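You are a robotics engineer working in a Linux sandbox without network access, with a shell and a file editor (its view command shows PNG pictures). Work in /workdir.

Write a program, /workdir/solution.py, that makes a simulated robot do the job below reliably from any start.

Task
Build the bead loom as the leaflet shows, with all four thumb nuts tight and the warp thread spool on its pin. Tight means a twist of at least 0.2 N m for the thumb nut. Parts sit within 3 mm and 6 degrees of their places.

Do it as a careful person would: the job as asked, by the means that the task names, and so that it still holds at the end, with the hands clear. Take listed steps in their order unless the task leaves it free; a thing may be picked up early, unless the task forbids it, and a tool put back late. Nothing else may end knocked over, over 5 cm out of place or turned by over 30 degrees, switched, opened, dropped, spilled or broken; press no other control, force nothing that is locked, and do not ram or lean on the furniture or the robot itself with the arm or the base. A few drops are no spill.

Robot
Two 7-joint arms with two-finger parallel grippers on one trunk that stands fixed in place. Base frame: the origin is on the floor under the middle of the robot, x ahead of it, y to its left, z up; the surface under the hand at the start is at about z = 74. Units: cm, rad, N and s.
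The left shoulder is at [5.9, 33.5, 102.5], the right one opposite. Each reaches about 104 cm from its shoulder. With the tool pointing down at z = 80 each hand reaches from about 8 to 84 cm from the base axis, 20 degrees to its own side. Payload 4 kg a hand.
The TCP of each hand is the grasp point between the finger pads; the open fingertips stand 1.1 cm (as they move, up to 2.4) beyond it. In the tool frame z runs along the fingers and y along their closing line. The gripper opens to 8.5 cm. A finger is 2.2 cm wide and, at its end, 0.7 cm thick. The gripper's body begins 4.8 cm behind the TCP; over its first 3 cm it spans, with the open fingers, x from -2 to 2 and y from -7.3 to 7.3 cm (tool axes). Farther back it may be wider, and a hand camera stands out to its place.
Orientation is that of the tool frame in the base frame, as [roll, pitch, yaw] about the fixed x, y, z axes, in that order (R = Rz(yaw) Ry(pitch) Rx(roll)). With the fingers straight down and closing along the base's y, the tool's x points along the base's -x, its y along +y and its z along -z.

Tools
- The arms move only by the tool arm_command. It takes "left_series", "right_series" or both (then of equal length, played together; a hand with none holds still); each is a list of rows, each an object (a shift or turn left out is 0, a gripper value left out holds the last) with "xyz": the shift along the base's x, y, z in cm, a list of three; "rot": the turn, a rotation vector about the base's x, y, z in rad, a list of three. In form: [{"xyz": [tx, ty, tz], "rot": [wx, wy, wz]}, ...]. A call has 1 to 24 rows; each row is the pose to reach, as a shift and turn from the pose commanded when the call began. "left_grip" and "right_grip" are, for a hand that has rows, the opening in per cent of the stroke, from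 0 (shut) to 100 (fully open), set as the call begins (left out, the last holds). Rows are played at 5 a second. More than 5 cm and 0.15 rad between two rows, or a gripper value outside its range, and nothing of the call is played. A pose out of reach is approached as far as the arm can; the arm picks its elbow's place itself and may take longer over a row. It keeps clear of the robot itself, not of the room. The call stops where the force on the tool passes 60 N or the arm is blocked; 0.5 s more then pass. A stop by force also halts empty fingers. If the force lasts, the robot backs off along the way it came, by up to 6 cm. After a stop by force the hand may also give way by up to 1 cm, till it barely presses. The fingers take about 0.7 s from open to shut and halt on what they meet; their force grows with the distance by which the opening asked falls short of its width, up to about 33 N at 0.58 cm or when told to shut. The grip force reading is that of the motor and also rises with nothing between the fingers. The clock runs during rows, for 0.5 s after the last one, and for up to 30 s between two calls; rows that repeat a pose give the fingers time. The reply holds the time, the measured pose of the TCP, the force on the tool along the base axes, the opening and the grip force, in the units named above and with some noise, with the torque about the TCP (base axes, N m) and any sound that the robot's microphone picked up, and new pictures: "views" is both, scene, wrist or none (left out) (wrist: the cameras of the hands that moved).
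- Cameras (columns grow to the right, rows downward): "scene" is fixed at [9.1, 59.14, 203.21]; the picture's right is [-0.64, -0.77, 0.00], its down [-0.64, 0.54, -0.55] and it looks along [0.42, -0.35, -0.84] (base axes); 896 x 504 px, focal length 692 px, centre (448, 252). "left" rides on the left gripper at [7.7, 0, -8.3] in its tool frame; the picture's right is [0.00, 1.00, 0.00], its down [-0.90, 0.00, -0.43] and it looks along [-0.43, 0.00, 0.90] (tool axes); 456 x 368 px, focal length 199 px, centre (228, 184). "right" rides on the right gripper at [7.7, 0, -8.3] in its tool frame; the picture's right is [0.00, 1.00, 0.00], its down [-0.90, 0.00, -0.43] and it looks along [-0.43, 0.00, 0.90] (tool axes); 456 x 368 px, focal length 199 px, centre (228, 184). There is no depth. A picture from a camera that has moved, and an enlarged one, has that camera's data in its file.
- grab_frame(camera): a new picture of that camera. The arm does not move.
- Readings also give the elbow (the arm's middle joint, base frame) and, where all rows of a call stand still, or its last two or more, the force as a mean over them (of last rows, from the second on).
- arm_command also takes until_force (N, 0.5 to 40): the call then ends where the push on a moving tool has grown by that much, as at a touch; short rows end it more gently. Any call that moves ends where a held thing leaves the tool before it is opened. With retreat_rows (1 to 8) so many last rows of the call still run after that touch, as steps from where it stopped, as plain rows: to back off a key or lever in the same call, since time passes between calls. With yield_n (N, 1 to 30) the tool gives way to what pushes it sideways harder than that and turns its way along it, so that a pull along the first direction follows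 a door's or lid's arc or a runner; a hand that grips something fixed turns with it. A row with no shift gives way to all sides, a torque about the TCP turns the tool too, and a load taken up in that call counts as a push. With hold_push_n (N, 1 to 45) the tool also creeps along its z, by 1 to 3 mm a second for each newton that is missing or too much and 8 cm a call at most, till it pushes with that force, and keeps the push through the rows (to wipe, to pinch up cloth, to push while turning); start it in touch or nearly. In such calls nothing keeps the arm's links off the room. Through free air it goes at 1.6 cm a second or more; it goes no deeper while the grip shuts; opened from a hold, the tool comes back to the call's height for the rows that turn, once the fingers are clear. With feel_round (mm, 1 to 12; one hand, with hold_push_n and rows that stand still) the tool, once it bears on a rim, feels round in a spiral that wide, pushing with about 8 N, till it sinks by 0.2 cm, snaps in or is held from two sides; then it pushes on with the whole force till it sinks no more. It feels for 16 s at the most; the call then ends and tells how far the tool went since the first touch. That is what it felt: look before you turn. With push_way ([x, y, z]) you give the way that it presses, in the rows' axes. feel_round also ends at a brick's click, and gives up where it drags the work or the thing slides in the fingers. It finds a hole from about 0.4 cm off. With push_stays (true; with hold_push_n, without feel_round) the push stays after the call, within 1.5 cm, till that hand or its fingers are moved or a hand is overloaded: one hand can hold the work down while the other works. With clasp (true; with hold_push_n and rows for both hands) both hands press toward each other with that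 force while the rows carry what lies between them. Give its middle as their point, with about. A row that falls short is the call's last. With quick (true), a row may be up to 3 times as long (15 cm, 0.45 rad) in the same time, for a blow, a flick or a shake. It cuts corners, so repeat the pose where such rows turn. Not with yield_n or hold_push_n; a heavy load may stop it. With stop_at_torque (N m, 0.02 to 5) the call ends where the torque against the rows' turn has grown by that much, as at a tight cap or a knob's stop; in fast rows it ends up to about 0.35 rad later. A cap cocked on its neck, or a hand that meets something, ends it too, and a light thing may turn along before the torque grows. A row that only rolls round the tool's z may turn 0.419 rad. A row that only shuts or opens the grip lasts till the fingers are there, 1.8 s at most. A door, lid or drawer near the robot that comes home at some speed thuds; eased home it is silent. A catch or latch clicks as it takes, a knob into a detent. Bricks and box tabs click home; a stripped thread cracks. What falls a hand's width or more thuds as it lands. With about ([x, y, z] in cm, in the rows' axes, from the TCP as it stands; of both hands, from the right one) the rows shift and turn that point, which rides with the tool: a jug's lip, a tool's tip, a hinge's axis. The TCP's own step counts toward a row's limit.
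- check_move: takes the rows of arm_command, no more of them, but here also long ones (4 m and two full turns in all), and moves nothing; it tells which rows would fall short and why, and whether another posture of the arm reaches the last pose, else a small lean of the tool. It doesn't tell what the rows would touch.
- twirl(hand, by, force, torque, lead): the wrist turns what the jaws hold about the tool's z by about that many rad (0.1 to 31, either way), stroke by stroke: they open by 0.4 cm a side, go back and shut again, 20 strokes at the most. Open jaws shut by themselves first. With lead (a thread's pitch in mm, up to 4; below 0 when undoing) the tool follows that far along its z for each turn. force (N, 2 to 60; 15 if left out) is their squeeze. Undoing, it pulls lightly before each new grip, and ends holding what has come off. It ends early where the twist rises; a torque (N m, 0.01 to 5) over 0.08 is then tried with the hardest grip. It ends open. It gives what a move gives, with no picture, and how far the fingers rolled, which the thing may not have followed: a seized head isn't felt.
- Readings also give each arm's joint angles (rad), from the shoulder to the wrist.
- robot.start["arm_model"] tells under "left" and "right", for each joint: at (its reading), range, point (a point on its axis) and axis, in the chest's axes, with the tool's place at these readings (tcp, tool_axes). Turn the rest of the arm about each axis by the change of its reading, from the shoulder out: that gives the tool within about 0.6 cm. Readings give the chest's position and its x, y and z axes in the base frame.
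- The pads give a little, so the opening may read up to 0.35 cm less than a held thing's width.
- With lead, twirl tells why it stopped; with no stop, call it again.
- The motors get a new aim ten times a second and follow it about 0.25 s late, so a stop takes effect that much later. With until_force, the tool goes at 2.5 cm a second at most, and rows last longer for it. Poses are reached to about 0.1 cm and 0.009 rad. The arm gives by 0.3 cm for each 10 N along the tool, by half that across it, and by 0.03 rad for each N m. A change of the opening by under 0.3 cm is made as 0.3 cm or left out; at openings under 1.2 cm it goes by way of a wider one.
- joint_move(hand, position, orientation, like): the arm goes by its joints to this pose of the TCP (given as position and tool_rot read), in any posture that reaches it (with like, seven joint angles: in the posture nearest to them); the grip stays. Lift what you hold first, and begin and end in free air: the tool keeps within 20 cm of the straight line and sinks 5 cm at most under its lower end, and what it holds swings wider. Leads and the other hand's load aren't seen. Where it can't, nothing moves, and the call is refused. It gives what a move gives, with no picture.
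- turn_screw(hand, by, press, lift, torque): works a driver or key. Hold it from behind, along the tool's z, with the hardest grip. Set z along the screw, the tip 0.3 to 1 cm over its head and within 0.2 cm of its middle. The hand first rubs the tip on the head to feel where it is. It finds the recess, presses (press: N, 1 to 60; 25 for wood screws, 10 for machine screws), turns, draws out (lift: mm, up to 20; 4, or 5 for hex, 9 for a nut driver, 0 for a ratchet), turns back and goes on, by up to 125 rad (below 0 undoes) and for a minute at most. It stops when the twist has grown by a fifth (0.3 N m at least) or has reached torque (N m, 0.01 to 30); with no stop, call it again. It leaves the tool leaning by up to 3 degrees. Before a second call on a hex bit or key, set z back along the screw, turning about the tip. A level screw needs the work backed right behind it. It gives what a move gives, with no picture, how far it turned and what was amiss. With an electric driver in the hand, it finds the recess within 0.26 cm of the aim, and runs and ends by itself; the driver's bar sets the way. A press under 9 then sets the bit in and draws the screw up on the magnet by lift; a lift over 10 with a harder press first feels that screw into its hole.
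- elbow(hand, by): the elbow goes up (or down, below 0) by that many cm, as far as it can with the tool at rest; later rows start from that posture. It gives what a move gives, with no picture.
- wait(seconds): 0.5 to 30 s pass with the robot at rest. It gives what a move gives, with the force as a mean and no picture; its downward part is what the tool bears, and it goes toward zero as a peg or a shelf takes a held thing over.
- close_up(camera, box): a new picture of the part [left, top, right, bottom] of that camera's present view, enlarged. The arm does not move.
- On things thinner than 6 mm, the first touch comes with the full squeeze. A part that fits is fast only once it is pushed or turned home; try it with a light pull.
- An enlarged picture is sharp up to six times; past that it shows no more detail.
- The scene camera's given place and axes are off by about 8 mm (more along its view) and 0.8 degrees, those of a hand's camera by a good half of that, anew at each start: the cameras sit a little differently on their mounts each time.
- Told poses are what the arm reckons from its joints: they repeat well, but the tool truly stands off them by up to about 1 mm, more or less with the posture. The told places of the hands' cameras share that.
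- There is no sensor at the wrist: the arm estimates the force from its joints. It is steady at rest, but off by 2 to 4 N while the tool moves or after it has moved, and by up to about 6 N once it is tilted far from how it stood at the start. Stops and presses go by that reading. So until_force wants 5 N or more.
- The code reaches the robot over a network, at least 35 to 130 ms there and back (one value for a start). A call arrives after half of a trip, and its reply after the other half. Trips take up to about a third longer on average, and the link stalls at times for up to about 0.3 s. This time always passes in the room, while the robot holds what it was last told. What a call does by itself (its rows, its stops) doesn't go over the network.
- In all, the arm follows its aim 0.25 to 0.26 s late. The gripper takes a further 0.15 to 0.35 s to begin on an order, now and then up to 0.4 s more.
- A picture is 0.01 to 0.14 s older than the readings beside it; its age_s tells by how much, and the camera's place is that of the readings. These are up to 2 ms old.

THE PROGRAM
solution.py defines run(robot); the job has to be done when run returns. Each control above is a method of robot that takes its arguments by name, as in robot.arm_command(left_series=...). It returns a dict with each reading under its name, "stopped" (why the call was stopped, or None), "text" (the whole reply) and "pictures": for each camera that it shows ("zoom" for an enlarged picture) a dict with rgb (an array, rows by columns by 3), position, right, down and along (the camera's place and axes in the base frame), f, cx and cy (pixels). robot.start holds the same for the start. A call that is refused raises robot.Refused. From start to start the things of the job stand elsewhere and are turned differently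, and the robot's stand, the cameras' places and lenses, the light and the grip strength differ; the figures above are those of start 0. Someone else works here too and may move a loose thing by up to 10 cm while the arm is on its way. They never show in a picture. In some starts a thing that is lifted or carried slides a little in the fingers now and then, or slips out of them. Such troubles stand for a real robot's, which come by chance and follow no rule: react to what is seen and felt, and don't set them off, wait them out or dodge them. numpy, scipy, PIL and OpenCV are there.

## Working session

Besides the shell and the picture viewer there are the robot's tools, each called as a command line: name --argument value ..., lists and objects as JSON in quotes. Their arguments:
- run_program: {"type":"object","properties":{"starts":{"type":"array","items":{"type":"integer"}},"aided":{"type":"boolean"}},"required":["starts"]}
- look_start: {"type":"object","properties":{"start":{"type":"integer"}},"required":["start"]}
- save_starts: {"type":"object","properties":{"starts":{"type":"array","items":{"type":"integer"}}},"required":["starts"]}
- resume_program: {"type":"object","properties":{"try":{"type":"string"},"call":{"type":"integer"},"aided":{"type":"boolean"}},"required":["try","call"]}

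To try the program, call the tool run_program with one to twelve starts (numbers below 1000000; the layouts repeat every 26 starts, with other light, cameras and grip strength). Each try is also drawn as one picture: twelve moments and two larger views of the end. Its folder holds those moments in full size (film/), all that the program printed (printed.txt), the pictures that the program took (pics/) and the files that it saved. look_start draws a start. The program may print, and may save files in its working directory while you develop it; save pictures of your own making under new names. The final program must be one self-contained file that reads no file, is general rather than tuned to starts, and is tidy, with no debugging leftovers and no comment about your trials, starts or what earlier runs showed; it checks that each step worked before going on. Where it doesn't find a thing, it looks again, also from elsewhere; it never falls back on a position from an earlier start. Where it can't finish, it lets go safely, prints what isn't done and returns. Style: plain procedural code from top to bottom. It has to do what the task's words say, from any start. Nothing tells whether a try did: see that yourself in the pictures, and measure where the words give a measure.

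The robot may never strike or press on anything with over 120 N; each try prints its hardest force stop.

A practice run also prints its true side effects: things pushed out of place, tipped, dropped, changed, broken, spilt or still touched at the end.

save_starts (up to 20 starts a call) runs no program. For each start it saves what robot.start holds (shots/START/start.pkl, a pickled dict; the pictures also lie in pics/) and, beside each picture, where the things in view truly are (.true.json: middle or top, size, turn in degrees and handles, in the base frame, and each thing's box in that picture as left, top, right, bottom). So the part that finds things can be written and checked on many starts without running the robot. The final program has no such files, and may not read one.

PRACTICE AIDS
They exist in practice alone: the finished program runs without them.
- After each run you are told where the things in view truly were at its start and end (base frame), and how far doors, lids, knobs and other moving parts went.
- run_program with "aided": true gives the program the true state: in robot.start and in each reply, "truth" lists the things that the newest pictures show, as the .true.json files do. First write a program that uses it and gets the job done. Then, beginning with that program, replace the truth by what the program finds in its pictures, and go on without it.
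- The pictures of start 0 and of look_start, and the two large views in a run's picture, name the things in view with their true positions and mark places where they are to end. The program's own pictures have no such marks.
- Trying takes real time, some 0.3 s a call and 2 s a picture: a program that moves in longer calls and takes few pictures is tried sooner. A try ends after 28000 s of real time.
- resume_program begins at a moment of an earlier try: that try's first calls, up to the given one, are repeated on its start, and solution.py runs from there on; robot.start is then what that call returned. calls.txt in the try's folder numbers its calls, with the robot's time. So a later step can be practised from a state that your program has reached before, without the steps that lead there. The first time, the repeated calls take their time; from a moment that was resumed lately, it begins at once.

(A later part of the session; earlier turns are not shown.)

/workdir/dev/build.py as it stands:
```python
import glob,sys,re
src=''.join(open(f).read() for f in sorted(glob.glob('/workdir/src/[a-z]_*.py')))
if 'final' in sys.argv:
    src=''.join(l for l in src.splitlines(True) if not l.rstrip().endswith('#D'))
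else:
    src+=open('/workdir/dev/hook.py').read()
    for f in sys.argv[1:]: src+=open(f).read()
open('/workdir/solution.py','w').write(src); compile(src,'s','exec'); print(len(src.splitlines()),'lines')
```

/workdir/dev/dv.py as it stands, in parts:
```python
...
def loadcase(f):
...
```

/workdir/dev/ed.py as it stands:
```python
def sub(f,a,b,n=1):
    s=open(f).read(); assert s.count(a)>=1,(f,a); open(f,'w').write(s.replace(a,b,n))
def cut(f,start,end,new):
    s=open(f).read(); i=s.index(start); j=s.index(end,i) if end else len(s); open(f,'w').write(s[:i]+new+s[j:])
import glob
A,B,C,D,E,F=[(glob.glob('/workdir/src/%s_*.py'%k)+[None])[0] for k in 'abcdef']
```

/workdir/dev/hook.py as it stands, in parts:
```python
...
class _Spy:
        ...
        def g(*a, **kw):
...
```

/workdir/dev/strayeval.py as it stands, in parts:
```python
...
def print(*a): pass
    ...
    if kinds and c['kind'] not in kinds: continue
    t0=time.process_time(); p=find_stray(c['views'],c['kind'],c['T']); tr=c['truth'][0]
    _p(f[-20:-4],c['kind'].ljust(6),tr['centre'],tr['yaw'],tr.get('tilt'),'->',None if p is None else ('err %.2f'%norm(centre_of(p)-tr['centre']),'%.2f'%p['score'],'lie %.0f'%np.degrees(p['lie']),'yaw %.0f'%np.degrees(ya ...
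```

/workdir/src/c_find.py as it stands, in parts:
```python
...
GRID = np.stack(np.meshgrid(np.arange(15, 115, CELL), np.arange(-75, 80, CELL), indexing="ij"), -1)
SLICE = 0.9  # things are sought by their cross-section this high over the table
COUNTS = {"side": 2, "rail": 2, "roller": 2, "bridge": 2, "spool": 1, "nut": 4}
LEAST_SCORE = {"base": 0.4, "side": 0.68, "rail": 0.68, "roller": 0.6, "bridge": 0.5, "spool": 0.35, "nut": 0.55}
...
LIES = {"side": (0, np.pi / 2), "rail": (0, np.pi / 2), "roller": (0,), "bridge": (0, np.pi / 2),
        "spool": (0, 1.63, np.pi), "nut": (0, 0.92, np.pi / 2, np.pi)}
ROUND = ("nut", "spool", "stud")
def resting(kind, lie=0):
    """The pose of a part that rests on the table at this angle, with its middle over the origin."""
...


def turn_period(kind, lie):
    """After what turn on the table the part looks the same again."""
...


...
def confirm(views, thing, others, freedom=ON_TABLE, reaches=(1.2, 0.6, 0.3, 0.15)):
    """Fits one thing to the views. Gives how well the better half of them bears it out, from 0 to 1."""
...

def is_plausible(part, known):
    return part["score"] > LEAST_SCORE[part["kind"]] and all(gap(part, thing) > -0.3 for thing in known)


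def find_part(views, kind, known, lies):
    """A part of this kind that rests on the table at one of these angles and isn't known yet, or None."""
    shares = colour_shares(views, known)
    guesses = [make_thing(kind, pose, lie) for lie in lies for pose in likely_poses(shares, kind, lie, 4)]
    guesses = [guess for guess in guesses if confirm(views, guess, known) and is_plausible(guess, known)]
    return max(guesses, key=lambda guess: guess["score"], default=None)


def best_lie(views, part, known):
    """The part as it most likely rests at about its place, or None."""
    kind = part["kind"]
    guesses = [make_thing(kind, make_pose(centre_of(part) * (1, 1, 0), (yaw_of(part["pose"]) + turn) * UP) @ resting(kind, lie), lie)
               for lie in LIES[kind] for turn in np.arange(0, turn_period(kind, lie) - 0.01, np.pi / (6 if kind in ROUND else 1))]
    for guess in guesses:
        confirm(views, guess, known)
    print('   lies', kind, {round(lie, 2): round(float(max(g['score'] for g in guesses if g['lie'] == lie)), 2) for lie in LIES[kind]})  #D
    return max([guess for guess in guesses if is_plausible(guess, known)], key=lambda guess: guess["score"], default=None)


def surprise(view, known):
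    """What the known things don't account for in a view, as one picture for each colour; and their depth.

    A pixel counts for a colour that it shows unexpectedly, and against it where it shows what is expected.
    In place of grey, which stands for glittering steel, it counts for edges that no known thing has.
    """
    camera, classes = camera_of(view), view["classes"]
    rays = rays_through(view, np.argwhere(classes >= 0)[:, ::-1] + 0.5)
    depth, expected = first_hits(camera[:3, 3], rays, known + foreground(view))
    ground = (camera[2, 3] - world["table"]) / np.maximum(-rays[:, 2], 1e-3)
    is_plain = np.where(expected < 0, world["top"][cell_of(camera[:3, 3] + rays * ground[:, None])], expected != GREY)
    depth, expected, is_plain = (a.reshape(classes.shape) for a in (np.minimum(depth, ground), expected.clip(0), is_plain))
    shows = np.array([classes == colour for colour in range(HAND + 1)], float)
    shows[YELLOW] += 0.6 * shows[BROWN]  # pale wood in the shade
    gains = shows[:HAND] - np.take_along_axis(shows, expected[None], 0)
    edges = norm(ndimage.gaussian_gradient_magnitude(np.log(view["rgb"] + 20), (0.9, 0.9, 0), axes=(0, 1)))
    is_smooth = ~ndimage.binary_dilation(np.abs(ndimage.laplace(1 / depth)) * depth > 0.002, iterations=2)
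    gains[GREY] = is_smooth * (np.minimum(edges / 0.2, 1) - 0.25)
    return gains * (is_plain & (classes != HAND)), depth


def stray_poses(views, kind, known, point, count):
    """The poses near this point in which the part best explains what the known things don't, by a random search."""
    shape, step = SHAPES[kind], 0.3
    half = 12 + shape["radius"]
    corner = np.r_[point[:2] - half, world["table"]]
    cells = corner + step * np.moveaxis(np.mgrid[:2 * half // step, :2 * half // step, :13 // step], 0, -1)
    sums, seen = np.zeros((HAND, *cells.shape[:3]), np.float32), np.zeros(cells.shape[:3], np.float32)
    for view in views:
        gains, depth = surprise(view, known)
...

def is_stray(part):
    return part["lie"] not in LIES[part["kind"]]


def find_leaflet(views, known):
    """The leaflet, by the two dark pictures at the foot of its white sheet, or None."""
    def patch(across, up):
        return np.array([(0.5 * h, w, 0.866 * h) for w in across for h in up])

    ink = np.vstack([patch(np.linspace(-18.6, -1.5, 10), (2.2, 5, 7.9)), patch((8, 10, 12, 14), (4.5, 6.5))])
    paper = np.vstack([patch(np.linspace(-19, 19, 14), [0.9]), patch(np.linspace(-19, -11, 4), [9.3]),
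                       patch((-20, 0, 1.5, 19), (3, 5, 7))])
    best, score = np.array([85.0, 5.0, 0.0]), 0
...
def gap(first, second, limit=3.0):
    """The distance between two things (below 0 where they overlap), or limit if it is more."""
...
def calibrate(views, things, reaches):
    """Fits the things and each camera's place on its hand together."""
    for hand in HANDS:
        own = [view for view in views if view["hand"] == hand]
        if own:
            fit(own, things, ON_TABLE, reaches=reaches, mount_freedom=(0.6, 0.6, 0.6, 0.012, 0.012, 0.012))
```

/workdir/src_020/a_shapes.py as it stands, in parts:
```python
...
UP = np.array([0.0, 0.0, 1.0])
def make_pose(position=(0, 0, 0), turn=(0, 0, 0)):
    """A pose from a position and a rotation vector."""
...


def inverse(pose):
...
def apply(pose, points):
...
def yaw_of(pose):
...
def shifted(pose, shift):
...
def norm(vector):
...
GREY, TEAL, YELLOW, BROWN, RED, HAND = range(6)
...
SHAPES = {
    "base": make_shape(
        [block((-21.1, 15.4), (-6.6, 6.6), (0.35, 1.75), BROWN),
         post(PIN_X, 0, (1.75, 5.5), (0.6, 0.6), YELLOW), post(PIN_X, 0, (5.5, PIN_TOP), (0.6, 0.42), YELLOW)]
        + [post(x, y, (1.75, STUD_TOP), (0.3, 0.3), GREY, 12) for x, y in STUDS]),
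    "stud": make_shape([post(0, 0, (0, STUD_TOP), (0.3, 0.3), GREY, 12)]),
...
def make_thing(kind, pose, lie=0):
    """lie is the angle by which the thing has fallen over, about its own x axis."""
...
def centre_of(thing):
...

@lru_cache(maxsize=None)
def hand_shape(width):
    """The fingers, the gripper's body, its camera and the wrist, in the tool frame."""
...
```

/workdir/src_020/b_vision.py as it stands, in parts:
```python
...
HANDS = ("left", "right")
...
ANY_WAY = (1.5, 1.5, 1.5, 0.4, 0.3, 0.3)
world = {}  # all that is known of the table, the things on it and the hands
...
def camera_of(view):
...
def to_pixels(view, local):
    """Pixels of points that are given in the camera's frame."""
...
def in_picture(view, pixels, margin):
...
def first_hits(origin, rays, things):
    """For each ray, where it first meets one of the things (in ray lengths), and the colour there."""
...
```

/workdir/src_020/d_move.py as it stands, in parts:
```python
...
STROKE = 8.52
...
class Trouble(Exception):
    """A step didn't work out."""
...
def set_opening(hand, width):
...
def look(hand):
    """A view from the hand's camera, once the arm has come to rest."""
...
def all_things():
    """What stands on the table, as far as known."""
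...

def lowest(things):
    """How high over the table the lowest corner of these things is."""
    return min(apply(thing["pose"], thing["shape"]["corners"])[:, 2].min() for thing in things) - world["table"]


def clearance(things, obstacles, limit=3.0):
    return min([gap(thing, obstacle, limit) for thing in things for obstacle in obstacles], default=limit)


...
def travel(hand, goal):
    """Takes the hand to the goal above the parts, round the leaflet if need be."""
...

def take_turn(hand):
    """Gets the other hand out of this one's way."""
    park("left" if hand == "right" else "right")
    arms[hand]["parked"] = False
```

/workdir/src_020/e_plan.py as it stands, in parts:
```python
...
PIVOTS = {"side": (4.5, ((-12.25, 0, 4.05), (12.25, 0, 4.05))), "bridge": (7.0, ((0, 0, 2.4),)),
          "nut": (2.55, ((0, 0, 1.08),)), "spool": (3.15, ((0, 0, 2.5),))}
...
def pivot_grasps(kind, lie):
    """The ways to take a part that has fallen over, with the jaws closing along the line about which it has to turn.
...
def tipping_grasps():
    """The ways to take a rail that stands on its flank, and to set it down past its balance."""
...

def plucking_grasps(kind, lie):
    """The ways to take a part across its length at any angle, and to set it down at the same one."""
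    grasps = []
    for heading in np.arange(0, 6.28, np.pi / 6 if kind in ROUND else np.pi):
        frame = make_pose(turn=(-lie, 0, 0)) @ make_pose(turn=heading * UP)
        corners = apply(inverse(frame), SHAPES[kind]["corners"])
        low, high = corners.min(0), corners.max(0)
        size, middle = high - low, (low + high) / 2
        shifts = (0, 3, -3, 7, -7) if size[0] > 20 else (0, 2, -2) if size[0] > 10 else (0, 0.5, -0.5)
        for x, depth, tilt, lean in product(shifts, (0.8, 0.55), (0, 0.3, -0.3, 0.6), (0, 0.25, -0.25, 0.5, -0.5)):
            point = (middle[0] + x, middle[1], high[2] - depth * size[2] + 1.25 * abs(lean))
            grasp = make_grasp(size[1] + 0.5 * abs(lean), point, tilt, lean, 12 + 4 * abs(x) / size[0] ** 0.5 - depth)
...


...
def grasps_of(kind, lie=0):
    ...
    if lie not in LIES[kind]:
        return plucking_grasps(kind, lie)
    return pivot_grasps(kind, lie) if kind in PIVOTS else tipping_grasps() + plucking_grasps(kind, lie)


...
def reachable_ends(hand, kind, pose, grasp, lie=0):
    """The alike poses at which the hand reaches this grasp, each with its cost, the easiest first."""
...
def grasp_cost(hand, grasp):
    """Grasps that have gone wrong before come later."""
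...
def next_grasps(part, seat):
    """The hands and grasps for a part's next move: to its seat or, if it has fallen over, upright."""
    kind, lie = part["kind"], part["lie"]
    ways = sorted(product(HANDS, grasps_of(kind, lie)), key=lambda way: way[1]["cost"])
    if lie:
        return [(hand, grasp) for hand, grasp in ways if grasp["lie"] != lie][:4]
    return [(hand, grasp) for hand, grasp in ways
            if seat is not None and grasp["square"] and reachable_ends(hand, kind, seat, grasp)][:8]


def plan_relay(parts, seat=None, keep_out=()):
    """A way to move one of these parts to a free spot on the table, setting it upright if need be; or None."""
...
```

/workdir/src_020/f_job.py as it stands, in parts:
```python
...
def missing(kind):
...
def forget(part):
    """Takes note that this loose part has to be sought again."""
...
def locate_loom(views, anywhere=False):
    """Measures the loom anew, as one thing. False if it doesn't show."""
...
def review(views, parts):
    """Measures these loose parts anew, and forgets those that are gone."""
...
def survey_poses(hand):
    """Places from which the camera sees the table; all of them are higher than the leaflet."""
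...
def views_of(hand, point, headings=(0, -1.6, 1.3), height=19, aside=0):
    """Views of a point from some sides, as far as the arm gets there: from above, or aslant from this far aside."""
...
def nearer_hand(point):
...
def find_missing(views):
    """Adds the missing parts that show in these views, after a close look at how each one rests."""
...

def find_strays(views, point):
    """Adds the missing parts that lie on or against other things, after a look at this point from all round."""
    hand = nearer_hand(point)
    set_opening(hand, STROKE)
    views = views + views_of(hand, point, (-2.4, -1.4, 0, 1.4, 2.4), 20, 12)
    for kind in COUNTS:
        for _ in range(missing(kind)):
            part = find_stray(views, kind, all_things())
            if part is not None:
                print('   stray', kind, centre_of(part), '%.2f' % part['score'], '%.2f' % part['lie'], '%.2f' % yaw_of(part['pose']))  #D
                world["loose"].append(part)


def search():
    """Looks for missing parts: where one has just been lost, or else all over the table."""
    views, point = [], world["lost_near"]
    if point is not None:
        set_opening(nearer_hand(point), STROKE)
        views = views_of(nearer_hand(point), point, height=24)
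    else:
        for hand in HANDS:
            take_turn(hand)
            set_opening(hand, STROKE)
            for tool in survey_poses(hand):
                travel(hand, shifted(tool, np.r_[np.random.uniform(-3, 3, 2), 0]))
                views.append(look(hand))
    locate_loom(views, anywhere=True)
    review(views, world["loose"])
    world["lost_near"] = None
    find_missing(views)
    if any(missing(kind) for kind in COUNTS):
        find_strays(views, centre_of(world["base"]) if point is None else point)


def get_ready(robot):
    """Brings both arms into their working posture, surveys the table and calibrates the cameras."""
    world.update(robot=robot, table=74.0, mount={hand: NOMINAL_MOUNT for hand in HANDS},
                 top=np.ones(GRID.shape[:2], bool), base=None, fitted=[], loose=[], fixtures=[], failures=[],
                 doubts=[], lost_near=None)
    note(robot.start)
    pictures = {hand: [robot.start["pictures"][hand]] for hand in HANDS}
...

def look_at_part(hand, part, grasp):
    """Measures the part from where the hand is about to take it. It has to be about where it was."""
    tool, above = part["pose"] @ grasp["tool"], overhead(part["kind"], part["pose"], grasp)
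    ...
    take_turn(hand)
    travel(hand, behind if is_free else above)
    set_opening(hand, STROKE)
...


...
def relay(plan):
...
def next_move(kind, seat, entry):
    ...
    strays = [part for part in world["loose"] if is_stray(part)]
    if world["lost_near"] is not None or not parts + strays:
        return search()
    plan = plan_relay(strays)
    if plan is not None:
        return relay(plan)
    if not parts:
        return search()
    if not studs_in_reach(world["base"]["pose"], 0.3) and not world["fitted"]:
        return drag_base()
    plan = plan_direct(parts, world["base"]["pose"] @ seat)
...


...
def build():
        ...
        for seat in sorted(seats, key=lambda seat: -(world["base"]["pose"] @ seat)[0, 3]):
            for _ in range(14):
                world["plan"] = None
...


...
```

```bash
cd /workdir && python3 - <<'EOF'
exec(open('dev/ed.py').read())
cut(C,'def stray_poses','def is_stray','''def evidence_round(views, known, corner, size):
    """For each colour and each cell of a box over the table: how much speaks for an unknown thing there."""
    cells = corner + VOXEL * np.moveaxis(np.mgrid[:size // VOXEL, :size // VOXEL, :13 // VOXEL], 0, -1)
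    sums, seen = np.zeros((HAND, *cells.shape[:3]), np.float32), np.zeros(cells.shape[:3], np.float32)
    for view in views:
        gains, depth = surprise(view, known)
        local = apply(inverse(camera_of(view)), cells)
        pixels = to_pixels(view, local)
        rows, columns = (pixels[..., axis].astype(int).clip(0, depth.shape[1 - axis] - 1) for axis in (1, 0))
        in_sight = in_picture(view, pixels, 1) & (local[..., 2] > 2) & (local[..., 2] < depth[rows, columns] + VOXEL)
        sums += gains[:, rows, columns] * in_sight
        seen += in_sight
    return (sums - 0.5) / (seen + 1)


def marks_of(kind):
    """Points of a part, from its middle, with what should show there: its colours, and a bridge's spring and edges."""
    shape, marks = SHAPES[kind], {}
    for solid in shape["solids"]:
        if solid["colour"] != GREY or kind == "bridge":
            marks.setdefault(solid["colour"], []).extend(0.75 * solid["edges"][:, :3] + 0.25 * solid["centre"])
    groups = list(marks.items()) + [(GREY, shape["edges"][shape["edges"][:, 12] == BROWN, :3])] * (2 * (kind == "bridge"))
    return (np.vstack([np.random.permutation(points)[:30] for _, points in groups]) - shape["centre"],
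            np.repeat([colour for colour, _ in groups], 30))


def stray_poses(views, kind, known, point, count):
    """The poses near this point in which the part best explains what the known things don't, by a random search."""
    shape, (marks, colours) = SHAPES[kind], marks_of(kind)
    corner = np.r_[point[:2] - 12 - shape["radius"], world["table"]]
    evidence = evidence_round(views, known, corner, 24 + 2 * shape["radius"])

    def scores_of(centres, turns):
        cells = (centres[:, None] + marks @ turns.as_matrix().transpose(0, 2, 1) - corner) / VOXEL
        return ndimage.map_coordinates(evidence, [np.broadcast_to(colours, cells.shape[:2]), *np.moveaxis(cells, 2, 0)],
                                       order=0, cval=-1).mean(1)

    # Begin with one mark on a cell that speaks for it, and go on with small changes to the best poses.
    seeds = np.argsort(-evidence.reshape(HAND, -1), 1)[:, :1500]
    picks = np.random.randint(len(marks), size=20000)
    cells = np.unravel_index(seeds[colours[picks], np.random.randint(1500, size=len(picks))], evidence.shape[1:])
    turns = Rotation.from_euler("xyz", np.random.uniform(-1, 1, (len(picks), 3)) * (np.pi, 0.7, np.pi))
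    centres = corner + VOXEL * np.transpose(cells) - turns.apply(marks[picks])
    for size in np.geomspace(0.9, 0.08, 100):
        moved = centres + size * np.random.randn(len(turns), 3)
        turned = turns * Rotation.from_rotvec(size * np.random.randn(len(turns), 3) / (1.2, shape["radius"], shape["radius"]))
        scores, trials = scores_of(centres, turns), scores_of(moved, turned)
        centres[trials > scores], turns[trials > scores] = moved[trials > scores], turned[trials > scores]
        scores = np.maximum(scores, trials)
        best = np.argsort(-scores)[:int(1500 * size) + 100]
        centres, turns, scores = centres[best], turns[best], scores[best]
    poses = []
    for centre, turn, score in zip(centres, turns, scores):
        pose = make_pose(centre, turn.as_rotvec()) @ make_pose(-shape["centre"])
        if len(poses) < count and all(norm(apply(pose - other, shape["corners"])).mean() > 1 for other in poses):
            poses.append(pose)
            print('      ', centre, '%.3f' % score, turn.as_euler('xyz', degrees=True).round())  #D
    return poses


def find_stray(views, kind, known, point):
    """A part of this kind that has come to lie on or against other things near this point, at any angle; or None."""
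    guesses = [make_thing(kind, pose) for pose in stray_poses(views, kind, known, point, 8)]
    for guess in guesses:
        confirm(views, guess, known, ANY_WAY, (1.2, 0.6, 0.3, 0.15))
    print('   strays', kind, [(centre_of(g).round(1), round(float(g['score']), 2), round(float(min(gap(g, t) for t in known)), 2)) for g in sorted(guesses, key=lambda g: -g['score'])[:3]])  #D
    part = max([guess for guess in guesses if is_plausible(guess, known)], key=lambda guess: guess["score"], default=None)
    if part is not None:
        if kind in ROUND:  # turn it about its own axis till its x is level
            part["pose"] = part["pose"] @ make_pose(turn=np.arctan2(-part["pose"][2, 0], part["pose"][2, 1]) * UP)
        part["lie"] = np.arctan2(part["pose"][2, 1], part["pose"][2, 2])
    return part


''')
sub(C,'SLICE = 0.9','VOXEL = 0.3\nSLICE = 0.9')
EOF
cat > /tmp/s3.py <<'EOF'
exec(open('dev/dv.py').read())
fs=sorted(glob.glob('/tmp/st/*.pkl')); k=0
for f in fs:
    c=loadcase(f)
    if c['kind'] not in sys.argv[2:]: continue
    k+=1
    if k%2!=int(sys.argv[1]): continue
    tr=c['truth'][0]; print(f[-20:-4],c['kind'],tr['centre'],tr['yaw'],tr.get('tilt'))
    t0=time.process_time(); stray_poses(c['views'],'bridge',c['T'],np.array(tr['centre'])+(3,-4,0),3); print('%.0fs'%(time.process_time()-t0))
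EOF
(python3 /tmp/s3.py 0 bridge nut > /tmp/e0.txt & python3 /tmp/s3.py 1 bridge nut > /tmp/e1.txt; wait); cat /tmp/e0.txt /tmp/e1.txt
```

```text
020_start27_1226 nut [61.2, 11.0, 76.6] 101.0 0
       [61.629 11.221 79.028] 0.129 [ 178.   74. -114.]
       [61.801 10.726 79.022] 0.118 [-178.   64.   83.]
       [61.857 11.728 79.217] 0.117 [-177.   60. -108.]
11s
020_start27_1352 nut [63.0, 18.5, 76.6] 94.0 0
       [62.794 18.343 79.094] 0.126 [-127.  -75. -138.]
       [62.546 18.072 78.715] 0.122 [-147.  -63. -125.]
       [62.893 18.683 79.269] 0.114 [-141.  -84.  -51.]
12s
020_start33_0604 bridge [65.9, -3.2, 81.5] -73.0 0
       [66.68  -3.069 81.416] 0.213 [ 6. -2. 18.]
       [65.925 -2.975 81.506] 0.204 [  -2.   -2. -163.]
       [65.511 -3.415 81.033] 0.191 [  1. -22.  18.]
10s
020_start40_0658 bridge [65.5, 7.5, 79.2] 4.0 88
       [65.666  7.683 79.163] 0.205 [-74. -30.   1.]
       [65.589  7.563 79.253] 0.191 [ 78.  36. 179.]
       [66.127  7.613 79.821] 0.191 [-61. -32.  -8.]
13s
020_start40_0881 bridge [63.3, 7.1, 76.5] -25.0 90
       [63.705  9.807 78.049] 0.138 [-173.   34.   58.]
       [63.193  9.15  78.361] 0.121 [-176.   44.   54.]
       [63.233  9.097 78.954] 0.120 [ 165.  -49. -124.]
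11s
020_start43_0498 bridge [66.9, 14.8, 78.4] -132.0 150
       [67.108 14.933 78.43 ] 0.141 [149. -16. 145.]
       [66.831 14.948 78.015] 0.129 [-151.   19.  -34.]
       [66.003 15.595 77.925] 0.125 [155. -26. 142.]
11s
020_start43_0795 bridge [66.3, 14.6, 76.5] -171.0 90
       [66.391 14.538 76.57 ] 0.171 [-83.  -1. -82.]
       [66.239 14.883 77.045] 0.170 [81.  8. 97.]
       [66.335 14.742 77.135] 0.165 [99. -8. 98.]
11s
020_start27_0859 bridge [61.2, 5.6, 79.2] -3.0 77
       [61.486  5.779 79.218] 0.188 [-71.  27.  28.]
       [61.156  5.565 79.308] 0.163 [  66.  -31. -148.]
       [60.96   5.32  79.576] 0.156 [-77.  36.  35.]
10s
020_start27_1323 nut [62.9, 18.4, 76.6] 93.0 0
       [62.526 18.137 80.32 ] 0.111 [-159.  -73. -133.]
       [62.787 19.181 81.01 ] 0.106 [ -2. -73.  69.]
       [62.583 17.723 81.007] 0.106 [  29.  -64. -127.]
11s
020_start27_1382 nut [63.2, 20.2, 76.6] 54.0 0
       [63.708 19.735 80.557] 0.072 [156.  81. 155.]
       [62.931 18.522 80.627] 0.071 [   8.  -56. -126.]
       [63.391 18.078 80.829] 0.070 [  1.  51. 105.]
11s
020_start40_0628 bridge [65.5, 7.5, 79.2] 4.0 88
       [65.533  7.43  79.397] 0.214 [-76. -32.   0.]
       [65.669  7.479 79.417] 0.193 [ 83.  34. 179.]
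       [65.535  7.463 79.675] 0.185 [-95. -12.  -1.]
12s
020_start40_0687 bridge [65.5, 7.5, 79.2] 4.0 88
       [65.473  7.496 79.243] 0.210 [-91. -33.  -0.]
       [65.397  7.519 79.078] 0.187 [ 84.  29. 179.]
       [65.347  7.634 79.574] 0.184 [-89. -48.  -1.]
11s
020_start40_1081 bridge [63.3, 7.1, 76.5] -25.0 90
       [63.841  7.987 76.664] 0.143 [  91.   -1. -112.]
       [63.422  8.438 79.174] 0.142 [ 113.  -50. -126.]
       [63.552  8.216 78.377] 0.140 [ 107.  -30. -119.]
11s
020_start43_0532 bridge [66.3, 14.6, 76.5] -171.0 90
       [66.285 14.722 76.575] 0.171 [-89.   1. -82.]
       [66.377 14.544 76.574] 0.156 [82. -3. 97.]
       [66.275 14.614 77.174] 0.154 [87. 11. 96.]
11s
020_start43_0923 bridge [66.3, 14.6, 76.5] -171.0 90
       [66.289 14.707 76.529] 0.180 [84.  2. 98.]
       [66.24  14.701 76.934] 0.176 [-84.  -6. -83.]
       [66.259 14.757 77.022] 0.174 [-91.   9. -82.]
9s
```

```bash
cd /workdir && python3 - <<'EOF'
exec(open('dev/ed.py').read())
cut(C,'def best_lie','def surprise','''def best_lie(views, part, known, floor=0.0):
    """The part as it most likely rests at about its place, on something this high over the table; or None."""
    kind, place, guesses = part["kind"], (*centre_of(part)[:2], floor), []
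    for lie in LIES[kind]:
        for turn in np.arange(0, turn_period(kind, lie) - 0.01, np.pi / (6 if kind in ROUND else 1)):
            guesses.append(make_thing(kind, make_pose(place, (yaw_of(part["pose"]) + turn) * UP) @ resting(kind, lie), lie))
            confirm(views, guesses[-1], known)
    print('   lies', kind, {round(lie, 2): round(float(max(g['score'] for g in guesses if g['lie'] == lie)), 2) for lie in LIES[kind]})  #D
    return most_plausible(guesses, known)


''')
cut(C,'def is_plausible','def find_part','''def most_plausible(guesses, known):
    """The best of those guesses that show well enough and don't overlap a known thing, or None."""
    guesses = [guess for guess in guesses
               if guess["score"] > LEAST_SCORE[guess["kind"]] and all(gap(guess, thing) > -0.3 for thing in known)]
    return max(guesses, key=lambda guess: guess["score"], default=None)


''')
sub(C,'''    guesses = [guess for guess in guesses if confirm(views, guess, known) and is_plausible(guess, known)]
    return max(guesses, key=lambda guess: guess["score"], default=None)
''','''    return most_plausible([guess for guess in guesses if confirm(views, guess, known)], known)
''')
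cut(C,'def evidence_round','def find_leaflet','''def evidence_in(views, known, corner, size):
    """For each colour and each cell of a box over the table: how much speaks for an unknown thing there."""
    cells = corner + VOXEL * np.moveaxis(np.mgrid[:size // VOXEL, :size // VOXEL, :13 // VOXEL], 0, -1)
    sums, seen = np.zeros((HAND, *cells.shape[:3]), np.float32), np.zeros(cells.shape[:3], np.float32)
    for view in views:
        gains, depth = surprise(view, known)
        local = apply(inverse(camera_of(view)), cells)
        pixels = to_pixels(view, local)
        rows, columns = (pixels[..., axis].astype(int).clip(0, depth.shape[1 - axis] - 1) for axis in (1, 0))
        in_sight = in_picture(view, pixels, 1) & (local[..., 2] > 2) & (local[..., 2] < depth[rows, columns] + VOXEL)
        sums += gains[:, rows, columns] * in_sight
        seen += in_sight
    return (sums - 0.5) / (seen + 1)


def marks_of(kind):
    """Points of a part, from its middle, and what should show there: its colours, and a bridge's spring and edges."""
    shape, marks = SHAPES[kind], {}
    for solid in shape["solids"]:
        if solid["colour"] != GREY or kind == "bridge":
            marks.setdefault(solid["colour"], []).extend(0.75 * solid["edges"][:, :3] + 0.25 * solid["centre"])
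    groups = list(marks.items()) + [(GREY, shape["edges"][shape["edges"][:, 12] == BROWN, :3])] * 2 * (kind == "bridge")
    count = 30 if shape["radius"] < 10 else 90
    return (np.vstack([np.random.permutation(points)[:count] for _, points in groups]) - shape["centre"],
            np.repeat([colour for colour, _ in groups], count))


def stray_guesses(views, kind, known, point):
    """The poses near this point in which the part best explains what the known things don't, the best first."""
    shape, (marks, colours) = SHAPES[kind], marks_of(kind)
    corner = np.r_[point[:2] - 26, world["table"]]
    evidence = evidence_in(views, known, corner, 52)

    def scores_of(centres, turns):
        turns = turns.as_matrix().transpose(0, 2, 1)
        cells = np.moveaxis(centres[:, None] + marks @ turns - corner, 2, 0) / VOXEL
        scores = ndimage.map_coordinates(evidence, [np.broadcast_to(colours, cells.shape[1:]), *cells], order=0, cval=-0.5)
        return scores.mean(1) - (np.abs(turns[:, 0, 2]) > 0.7)  # no part comes to rest on end

    # A random search: it begins with one mark on a cell that speaks for it, and goes on with the best poses.
    seeds = np.argsort(-evidence.reshape(HAND, -1), 1)[:, :1500]
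    picks = np.random.randint(len(marks), size=20000)
    cells = np.unravel_index(seeds[colours[picks], np.random.randint(1500, size=len(picks))], evidence.shape[1:])
    turns = Rotation.from_euler("xyz", np.random.uniform(-1, 1, (len(picks), 3)) * (np.pi, 0.7, np.pi))
    centres = corner + VOXEL * np.transpose(cells) - turns.apply(marks[picks])
    for size in np.geomspace(0.9, 0.08, 100):
        moved, turned = size * np.random.randn(2, len(turns), 3)
        moved, turned = centres + moved, turns * Rotation.from_rotvec(turned / (1.2, shape["radius"], shape["radius"]))
        scores, trials = scores_of(centres, turns), scores_of(moved, turned)
        centres[trials > scores], turns[trials > scores] = moved[trials > scores], turned[trials > scores]
        best = np.argsort(-np.maximum(scores, trials))[:int(1500 * size) + 100]
        centres, turns = centres[best], turns[best]
    guesses = []
    for centre, turn, score in zip(centres, turns, scores_of(centres, turns)):
        pose = make_pose(centre, turn.as_rotvec()) @ make_pose(-shape["centre"])
        if all(norm(apply(pose - guess["pose"], shape["corners"])).mean() > 1 for guess in guesses):
            guesses.append(dict(make_thing(kind, pose), score=score))
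    return guesses[:8]


def find_stray(views, kind, known, point):
    """A part of this kind that has come to lie on or against other things near this point, at any angle; or None."""
    guesses = stray_guesses(views, kind, known, point)
    print('   strays', kind, [(centre_of(g).round(1), round(float(g['score']), 3)) for g in guesses[:2]])  #D
    if kind == "bridge":  # its outline hardly shows against the base
        part = guesses[0] if guesses[0]["score"] > 0.12 else None
    else:
        part = most_plausible([guess for guess in guesses if confirm(views, guess, known, ANY_WAY)], known)
    if part is None:
        return None
    if kind in ROUND:
        floor = 20 - min(first_hits(np.r_[centre_of(part)[:2], world["table"] + 20], -UP[None], known)[0][0], 20)
        level = best_lie(views, part, known, floor)
        if level is not None and level["score"] > part["score"] - 0.1:
            return level
        part["pose"] = part["pose"] @ make_pose(turn=np.arctan2(-part["pose"][2, 0], part["pose"][2, 1]) * UP)
    return dict(part, lie=np.arctan2(part["pose"][2, 1], part["pose"][2, 2]))


def is_stray(part):
    """Whether the part lies on or against other things."""
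    return part["lie"] not in LIES[part["kind"]] or lowest([part]) > 0.5


def lowest(things):
    """How high over the table the lowest corner of these things is."""
    return min(apply(thing["pose"], thing["shape"]["corners"])[:, 2].min() for thing in things) - world["table"]


''')
cut(D,'def lowest','def clearance','')
sub('dev/strayeval.py',"p=find_stray(c['views'],c['kind'],c['T']); tr=c['truth'][0]","tr=c['truth'][0]; p=find_stray(c['views'],c['kind'],c['T'],np.array(tr['centre'])+(3,-4,0))")
EOF
(python3 dev/strayeval.py 0 > /tmp/e0.txt & python3 dev/strayeval.py 1 > /tmp/e1.txt; wait); cat /tmp/e0.txt /tmp/e1.txt | sort -k2,2
```

```text
020_start27_0859 bridge [61.2, 5.6, 79.2] -3.0 77 -> ('err 0.44', '0.18', 'lie -69', 'yaw 29') 13s
020_start33_0604 bridge [65.9, -3.2, 81.5] -73.0 0 -> ('err 0.12', '0.21', 'lie -11', 'yaw -164') 10s
020_start40_0628 bridge [65.5, 7.5, 79.2] 4.0 88 -> ('err 0.16', '0.20', 'lie 77', 'yaw -178') 12s
020_start40_0658 bridge [65.5, 7.5, 79.2] 4.0 88 -> ('err 0.15', '0.21', 'lie 80', 'yaw 179') 14s
020_start40_0687 bridge [65.5, 7.5, 79.2] 4.0 88 -> ('err 0.30', '0.20', 'lie -75', 'yaw -3') 14s
020_start40_0881 bridge [63.3, 7.1, 76.5] -25.0 90 -> ('err 1.94', '0.14', 'lie -95', 'yaw 65') 12s
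020_start40_1081 bridge [63.3, 7.1, 76.5] -25.0 90 -> ('err 1.29', '0.15', 'lie -95', 'yaw 66') 12s
020_start43_0498 bridge [66.9, 14.8, 78.4] -132.0 150 -> ('err 0.19', '0.14', 'lie -151', 'yaw -31') 12s
020_start43_0532 bridge [66.3, 14.6, 76.5] -171.0 90 -> ('err 0.52', '0.17', 'lie 92', 'yaw 98') 12s
020_start43_0795 bridge [66.3, 14.6, 76.5] -171.0 90 -> ('err 0.17', '0.17', 'lie -78', 'yaw -83') 14s
020_start43_0923 bridge [66.3, 14.6, 76.5] -171.0 90 -> ('err 0.27', '0.18', 'lie 82', 'yaw 97') 14s
020_start27_1226 nut    [61.2, 11.0, 76.6] 101.0 0 -> ('err 0.40', '0.83', 'lie 53', 'yaw -55') 15s
020_start27_1323 nut    [62.9, 18.4, 76.6] 93.0 0 -> ('err 0.32', '0.80', 'lie 53', 'yaw 117') 17s
020_start27_1352 nut    [63.0, 18.5, 76.6] 94.0 0 -> ('err 0.41', '0.80', 'lie 53', 'yaw -170') 16s
020_start27_1382 nut    [63.2, 20.2, 76.6] 54.0 0 -> None 13s
020_start27_0953 rail   [63.6, 14.7, 82.7] -76.0 0 -> ('err 0.07', '0.98', 'lie -180', 'yaw 104') 16s
020_start27_1042 rail   [55.0, 10.7, 79.3] -126.0 66 -> ('err 0.16', '0.98', 'lie 65', 'yaw 54') 13s
020_start27_0314 roller [68.2, 19.5, 81.0] -98.0 153 -> ('err 0.08', '0.97', 'lie -65', 'yaw 172') 13s
020_start27_0391 roller [62.1, 3.5, 80.6] -92.0 139 -> ('err 0.11', '0.95', 'lie 133', 'yaw 178') 11s
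020_start33_0295 roller [65.8, -10.3, 79.0] -82.0 27 -> ('err 0.08', '0.83', 'lie 70', 'yaw -172') 12s
020_start33_0366 roller [65.8, -10.2, 79.0] -80.0 81 -> ('err 0.06', '0.94', 'lie -128', 'yaw -170') 13s
020_start33_0459 roller [62.2, 11.7, 79.1] 54.0 32 -> ('err 0.08', '0.94', 'lie 11', 'yaw -27') 12s
020_start35_0255 roller [52.1, -7.5, 81.0] 93.0 1 -> ('err 0.09', '0.97', 'lie -91', 'yaw -177') 11s
020_start40_0258 roller [64.4, 6.0, 79.7] 82.0 150 -> ('err 0.09', '0.96', 'lie -143', 'yaw 176') 12s
020_start40_0354 roller [62.1, 22.4, 81.0] 105.0 108 -> ('err 0.09', '0.95', 'lie -96', 'yaw -163') 12s
020_start43_0320 roller [68.6, -2.4, 77.1] 154.0 116 -> ('err 0.07', '0.96', 'lie 47', 'yaw 66') 13s
020_start43_0418 roller [63.2, 25.2, 81.0] 111.0 112 -> ('err 0.12', '0.95', 'lie -59', 'yaw -159') 14s
020_start27_0077 side   [63.8, 10.4, 77.8] -80.0 0 -> ('err 0.06', '0.98', 'lie -0', 'yaw 100') 14s
020_start27_0166 side   [62.2, 9.6, 79.0] 65.0 71 -> None 14s
020_start33_0117 side   [69.8, 1.8, 77.8] -82.0 0 -> ('err 0.05', '0.96', 'lie 0', 'yaw -82') 14s
020_start33_0207 side   [62.7, -2.5, 79.8] -102.0 12 -> ('err 0.06', '0.97', 'lie 9', 'yaw -102') 12s
020_start35_0075 side   [55.4, 6.9, 77.8] -88.0 0 -> ('err 0.05', '0.94', 'lie -1', 'yaw -88') 11s
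020_start35_0163 side   [46.0, 7.8, 77.8] -45.0 38 -> ('err 0.05', '0.80', 'lie -142', 'yaw -45') 12s
020_start37_0075 side   [58.8, 3.4, 76.6] -82.0 90 -> ('err 0.17', '0.92', 'lie -94', 'yaw 98') 12s
020_start40_0077 side   [65.8, 12.3, 77.8] 107.0 0 -> ('err 0.07', '0.97', 'lie -0', 'yaw -73') 13s
020_start40_0168 side   [58.1, 14.0, 77.8] 131.0 0 -> ('err 0.08', '0.91', 'lie 0', 'yaw -49') 13s
020_start43_0104 side   [72.0, 16.0, 77.8] 75.0 0 -> ('err 0.11', '0.98', 'lie 0', 'yaw 75') 14s
020_start43_0192 side   [57.1, 13.2, 76.4] -92.0 77 -> ('err 0.06', '0.80', 'lie 104', 'yaw 88') 13s
```

```bash
cd /workdir && cat > /tmp/s4.py <<'EOF'
exec(open('dev/dv.py').read())
for f in sys.argv[1:]:
    c=loadcase('/tmp/st/%s.pkl'%f); tr=c['truth'][0]; print(f,tr['centre'],tr['yaw'],tr.get('tilt'))
    G=stray_guesses(c['views'],c['kind'],c['T'],np.array(tr['centre'])+(3,-4,0))
    for g in G:
        a=(centre_of(g),round(g['score'],2),Rotation.from_matrix(g['pose'][:3,:3]).as_euler('xyz',degrees=True).round())
        confirm(c['views'],g,c['T'],ANY_WAY)
        print(*a,'->',centre_of(g),'%.2f'%g['score'],Rotation.from_matrix(g['pose'][:3,:3]).as_euler('xyz',degrees=True).round(),'%.2f'%min(gap(g,t) for t in c['T']))
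EOF
(python3 /tmp/s4.py 020_start27_0166 020_start35_0163 > /tmp/e0.txt & python3 /tmp/s4.py 020_start27_1382 020_start27_1323 > /tmp/e1.txt; wait); cat /tmp/e0.txt /tmp/e1.txt
```

```text
020_start27_0166 [62.2, 9.6, 79.0] 65.0 71
[61.105  7.591 78.125] 0.76 [-165.    3. -111.] -> [61.128  7.314 78.433] 0.44 [-156.    0. -111.] -0.62
[61.514  8.843 77.437] 0.75 [176.   1.  69.] -> [62.051  9.655 78.481] 0.64 [157.  -0.  69.] -0.80
[61.439  8.453 77.86 ] 0.74 [-175.    1. -113.] -> [62.059  9.673 78.455] 0.67 [-156.    1. -112.] -0.76
[61.948  9.869 78.032] 0.74 [-14.  -5.  69.] -> [62.122  9.65  78.303] 0.55 [-42.  -6.  66.] -0.80
[61.567  9.424 79.094] 0.74 [-164.   -7.   68.] -> [61.75   9.63  80.216] 0.54 [-148.   -8.   65.] 0.23
[61.459  9.147 78.312] 0.74 [176.  -4.  69.] -> [61.946  9.776 78.139] 0.64 [156.  -2.  68.] -0.78
[61.538  9.776 78.259] 0.74 [-171.    0. -112.] -> [61.978  9.77  78.185] 0.63 [-155.    3. -112.] -0.76
[61.282  9.199 78.47 ] 0.73 [ 179.    5. -113.] -> [61.222 10.154 77.974] 0.46 [ 172.    7. -114.] -0.70
020_start35_0163 [46.0, 7.8, 77.8] -45.0 38
[48.364  5.427 77.904] 0.67 [-145.   -7.  -45.] -> [48.304  5.478 78.181] 0.62 [-142.   -6.  -45.] -0.78
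[47.994  5.916 78.157] 0.65 [-163.   -9.  -48.] -> [47.766  6.012 78.096] 0.66 [-142.   -7.  -45.] -0.74
[46.462  7.652 77.111] 0.65 [-22.   8. 133.] -> [45.953  7.825 77.772] 0.97 [-38.   6. 135.] -0.07
[46.896  7.187 77.553] 0.64 [-151.   -7.  -46.] -> [45.957  7.823 77.791] 0.80 [-142.   -6.  -45.] -0.04
[47.809  6.08  77.672] 0.63 [154.  10. 133.] -> [47.628  6.15  78.074] 0.65 [142.   6. 135.] -0.78
[46.135  7.783 77.14 ] 0.63 [ 31.  -8. -45.] -> [45.953  7.825 77.772] 0.97 [ 38.  -6. -45.] -0.07
[46.029  7.812 77.315] 0.63 [142.   8. 133.] -> [45.957  7.823 77.79 ] 0.80 [142.   6. 135.] -0.04
[46.077  7.932 77.315] 0.63 [-156.   -6.  -44.] -> [45.957  7.823 77.79 ] 0.80 [-142.   -6.  -45.] -0.04
020_start27_1382 [63.2, 20.2, 76.6] 54.0 0
[44.033 33.271 76.713] 0.79 [  27.   43. -111.] -> [44.061 33.449 76.677] 0.18 [  18.   41. -114.] 3.00
[44.208 33.522 76.727] 0.79 [-52.  15. 150.] -> [43.998 33.828 76.208] 0.18 [-51.  16. 150.] 3.00
[43.912 33.711 75.692] 0.79 [ 68.  28. -63.] -> [43.999 33.827 75.844] 0.19 [ 53.  26. -68.] 3.00
[44.149 33.151 76.949] 0.79 [ 135.   36. -140.] -> [44.089 33.437 76.352] 0.23 [ 140.   25. -130.] 3.00
[43.547 34.584 76.298] 0.79 [ 48. -28. -63.] -> [43.939 35.091 75.125] 0.20 [ 44. -17. -50.] 3.00
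[43.934 34.017 75.638] 0.79 [ 132.   -9. -105.] -> [43.813 34.298 74.465] 0.29 [ 131.   -8. -107.] 3.00
[43.831 34.055 76.417] 0.79 [-134.   24.  110.] -> [43.965 34.505 75.412] 0.22 [-154.   24.  109.] 3.00
[43.808 34.432 76.548] 0.79 [ -62.  -19. -134.] -> [44.237 33.753 75.576] 0.32 [-91. -26. -97.] 3.00
020_start27_1323 [62.9, 18.4, 76.6] 93.0 0
[63.153 18.351 77.576] 0.82 [142.  20. -72.] -> [63.183 18.371 77.345] 0.78 [147.  18. -68.] 0.24
[63.093 18.277 77.185] 0.82 [-128.  -32.   95.] -> [63.184 18.342 77.34 ] 0.77 [-145.  -17.   98.] 0.23
[62.906 18.376 77.181] 0.82 [ -5. -24. 169.] -> [62.972 18.408 76.693] 0.72 [  0.  -6. 163.] 0.06
[63.246 18.424 77.267] 0.82 [ 12. -28. -29.] -> [63.101 18.369 76.796] 0.69 [  2. -10. -28.] 0.11
[63.014 18.508 77.455] 0.82 [134.  12.   3.] -> [63.062 18.554 77.266] 0.77 [146.  13.   7.] 0.17
[62.944 18.613 77.551] 0.82 [-160.  -32. -148.] -> [63.112 18.546 77.309] 0.75 [-161.  -27. -149.] 0.25
[62.951 18.203 77.402] 0.82 [111.  18. 172.] -> [62.994 18.226 77.291] 0.79 [ 148.   12. -176.] 0.21
[63.141 18.254 77.458] 0.82 [-137.    2.   37.] -> [63.141 18.281 77.329] 0.75 [-144.    9.   32.] 0.23
```

```bash
cd /workdir && python3 - <<'EOF'
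exec(open('dev/ed.py').read())
sub(C,'''    return guesses[:8]
''','''    turns = [make_pose(shape["centre"], (angle, 0, 0)) @ make_pose(-shape["centre"]) for angle in np.arange(1, 8) * np.pi / 4]
    return guesses[:6] + [dict(guesses[0], pose=guesses[0]["pose"] @ turn) for turn in turns]
''')
sub(E,'''def plucking_grasps(kind, lie):''','''@lru_cache(maxsize=None)
def plucking_grasps(kind, lie):''')
sub(E,'''    for heading in np.arange(0, 6.28, np.pi / 6 if kind in ROUND else np.pi):
        frame''','''    for heading in np.arange(0, turn_period(kind, lie) - 0.01, np.pi / 6 if kind in ROUND else np.pi):
        frame''')
sub(E,'''        return plucking_grasps(kind, lie)
    return pivot_grasps(kind, lie) if kind in PIVOTS else tipping_grasps() + plucking_grasps(kind, lie)
''','''        return []
    return pivot_grasps(kind, lie) if kind in PIVOTS else tipping_grasps()
''')
sub(E,'''        for hand in HANDS:
            for grasp in grasps_of(part["kind"], part["lie"]):
                takes = reachable_ends(hand, part["kind"], part["pose"], grasp, part["lie"])
                if takes:
                    options.append((grasp_cost(hand, grasp) + takes[0][0], hand, part, grasp, takes))
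''','''        kind, lie = part["kind"], part["lie"]
        grasps = grasps_of(kind, lie) + (plucking_grasps(kind, lie) if lie or is_stray(part) else [])
        for hand, grasp in product(HANDS, grasps):
            takes = reachable_ends(hand, kind, part["pose"], grasp, lie)
            if takes:
                options.append((grasp_cost(hand, grasp) + takes[0][0], hand, part, grasp, takes))
''')
cut(F,'def find_strays','def get_ready','''def find_strays(views, point):
    """Adds the missing parts that lie on or against other things, after a look at this point from all round."""
    hand = nearer_hand(point)
    set_opening(hand, STROKE)
    views = views[-3:] + views_of(hand, point, np.array([-2.4, -1.4, 0, 1.4, 2.4]) + np.random.uniform(-0.2, 0.2), 20, 12)
    for kind in COUNTS:
        for _ in range(missing(kind)):
            part = find_stray(views, kind, all_things(), point)
            if part is None:
                break
            print('   stray', kind, centre_of(part), '%.2f' % part['score'], '%.2f' % part['lie'], '%.2f' % yaw_of(part['pose']))  #D
            world["loose"].append(part)


def survey():
    """Views of the whole table."""
    views = []
    for hand in HANDS:
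        take_turn(hand)
        set_opening(hand, STROKE)
        for tool in survey_poses(hand):
            travel(hand, shifted(tool, np.r_[np.random.uniform(-3, 3, 2), 0]))
            views.append(look(hand))
    return views


def search():
    """Looks for missing parts: where one has just been lost, then all over the table and round the loom."""
    places = [None] if world["lost_near"] is None else [world["lost_near"], None]
    world["loose"] = [part for part in world["loose"] if not is_stray(part)]
    world["lost_near"] = None
    for point in places:
        if point is None:
            views = survey()
        else:
            set_opening(nearer_hand(point), STROKE)
            views = views_of(nearer_hand(point), point, height=24)
        locate_loom(views, anywhere=True)
        review(views, world["loose"])
        find_missing(views)
        if any(map(missing, COUNTS)):
            find_strays(views, centre_of(world["base"]) if point is None else point)
        if not any(map(missing, COUNTS)):
            return


''')
sub(F,'''    look_at_part(hand, part, grasp)
    opening''','''    take_turn(hand)
    if not is_stray(part):
        look_at_part(hand, part, grasp)
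    opening''')
sub(F,'''    take_turn(hand)
    travel(hand, behind if is_free else above)''','''    travel(hand, behind if is_free else above)''')
sub(F,'''    if world["lost_near"] is not None or not parts + strays:
        return search()
    plan = plan_relay(strays)
    if plan is not None:
        return relay(plan)
    if not parts:
        return search()
''','''    if world["lost_near"] is not None or not parts + strays:
        return search()
    if strays:
        plan = plan_relay(strays)
        if plan is not None:
            return relay(plan)
        forget(strays[0])
        raise Trouble(f"no hand can get at the {strays[0]['kind']} where it has fallen")
''')
sub(F,'range(14)','range(18)')
EOF
(python3 dev/strayeval.py 0 side > /tmp/e0.txt & python3 dev/strayeval.py 1 side > /tmp/e1.txt; wait); cat /tmp/e0.txt /tmp/e1.txt | sort -k2,2; cat dev/t12.py | head -40
```

```text
020_start27_0077 side   [63.8, 10.4, 77.8] -80.0 0 -> ('err 0.06', '0.98', 'lie -0', 'yaw 100') 16s
020_start27_0166 side   [62.2, 9.6, 79.0] 65.0 71 -> ('err 0.08', '0.94', 'lie -71', 'yaw -115') 15s
020_start33_0117 side   [69.8, 1.8, 77.8] -82.0 0 -> ('err 0.05', '0.96', 'lie -0', 'yaw 98') 14s
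020_start33_0207 side   [62.7, -2.5, 79.8] -102.0 12 -> ('err 0.06', '0.98', 'lie 9', 'yaw -102') 11s
020_start35_0075 side   [55.4, 6.9, 77.8] -88.0 0 -> ('err 0.05', '0.94', 'lie -1', 'yaw -88') 13s
020_start35_0163 side   [46.0, 7.8, 77.8] -45.0 38 -> ('err 0.05', '0.80', 'lie -142', 'yaw -45') 12s
020_start37_0075 side   [58.8, 3.4, 76.6] -82.0 90 -> ('err 0.16', '0.91', 'lie 91', 'yaw -82') 13s
020_start40_0077 side   [65.8, 12.3, 77.8] 107.0 0 -> ('err 0.05', '0.97', 'lie 0', 'yaw 107') 13s
020_start40_0168 side   [58.1, 14.0, 77.8] 131.0 0 -> ('err 0.09', '0.96', 'lie 0', 'yaw -49') 12s
020_start43_0104 side   [72.0, 16.0, 77.8] 75.0 0 -> ('err 0.11', '0.98', 'lie -0', 'yaw -105') 13s
020_start43_0192 side   [57.1, 13.2, 76.4] -92.0 77 -> ('err 0.06', '0.93', 'lie -76', 'yaw 88') 12s
# offline planning over the layouts, from the true places
import json,glob
exec(open('/workdir/dev/dv.py').read())
for f in sorted(glob.glob('/workdir/src/[d-z]_*.py')): exec(compile(open(f).read(),f,'exec'))
for i in map(int,sys.argv[1:]):
    T={}
    for f in glob.glob(f'/workdir/shots/{i}/**/*.true.json',recursive=True):
        J=json.load(open(f)); J=J if isinstance(J,list) else J.get('things',J)
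        for t in J: T[t['name'],tuple(t['centre'])]=t
    th=[true_thing(t) for t in T.values() if t['name'] in KIND]
    base=[t for t in th if t['kind']=='base'][0]; c=centre_of(base)
    lf=make_thing('leaflet',make_pose((max([c[0]+14]+[apply(t['pose'],t['shape']['corners'])[:,0].max()+3 for t in th if abs(centre_of(t)[1]-c[1])<22]),c[1],74)))
    world.update(table=74.,base=base,fitted=[],loose=without(th,base),fixtures=[lf],failures=[],top=(GRID[...,0]>c[0]-19)&(GRID[...,1]<64)&(GRID[...,1]>-54))
    for a in arms.values(): a.update(held=None)
    t0=time.time(); out=['%d n%d'%(i,len(th))]
    def do(plan): plan['part']['pose']=plan['put']['pose']
    if i==4: lf['pose']=shifted(lf['pose'],(4,0,0))
    while not studs_in_reach(base['pose'],.3):
        shift,swept,in_way=plan_drag()
        if in_way:
            p=plan_relay(in_way[:1],keep_out=swept)
            if not p: out.append('NOCLEAR'); break
            do(p); out.append('clear-'+in_way[0]['kind'])
        else: move_loom(shifted(base['pose'],shift)); out.append('drag%.0f,%.0f'%tuple(shift[:2]))
    for kind,seats,entry in STEPS:
        for seat in sorted(seats,key=lambda seat:-(base['pose']@seat)[0,3]):
            for _ in range(3):
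                parts=[p for p in world['loose'] if p['kind']==kind]
                if not parts: break
                p=plan_direct(parts,base['pose']@seat)
                if p:
                    do(p); world['loose']=without(world['loose'],p['part']); world['fitted'].append(p['part']); out.append('%s%s%.1f'%(kind[:2],p['hand'][0].upper(),p['grasp']['cost'])+('' if p['take']['opening']>p['grasp']['width']+1.7 else '!%.1f'%(p['take']['opening']-p['grasp']['width']))); break
                p=plan_relay(parts,base['pose']@seat)
                if not p: out.append('NOWAY-%s%s'%(kind,[centre_of(q)[:2].round() for q in parts])); break
                out.append('[relay %s %s%.1f %s>%s]'%(kind,p['hand'][0],p['grasp']['cost'],centre_of(p['part'])[:2].round(),p['put']['pose'][:2,3].round())); do(p)
    print(' '.join(out),'%.0fs'%(time.time()-t0),flush=True)
```

```bash
cd /workdir && python3 dev/build.py && python3 dev/t12.py 0 4 11
```

```text
1919 lines
0 n14 clear-nut drag-4,0 siL0.0 siL0.9 roR0.0 [relay roller r4.5 [80. -1.]>[79. -1.]] roL1.4 brR0.0 brR0.9 raL0.0!0.6 raL0.4 nuL0.0 nuL0.0 nuR0.0 [relay nut l1.4 [82. 13.]>[71. 25.]] nuL0.0 spR0.4 4s
4 n14 clear-nut drag-3,0 siL0.0 siL0.4 roL1.8 roR0.4 brL1.4 brR0.4 raL0.4 [relay rail l4.5 [84.  9.]>[71. 33.]] raL0.0 nuL0.0 nuL0.0 nuL0.0 [relay nut r0.9 [ 79. -13.]>[ 69. -15.]] nuR0.0 spR0.0 4s
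11 n14 siL0.0 siL0.0 roR0.0 roR0.4 brR0.0 brR0.4 raL0.0 [relay rail l1.8 [57. 18.]>[59. 21.]] raL0.0 nuR0.0 nuL0.0 nuR0.0 [relay nut r0.4 [ 74. -12.]>[ 71. -15.]] nuR0.0 spR0.0 3s
```

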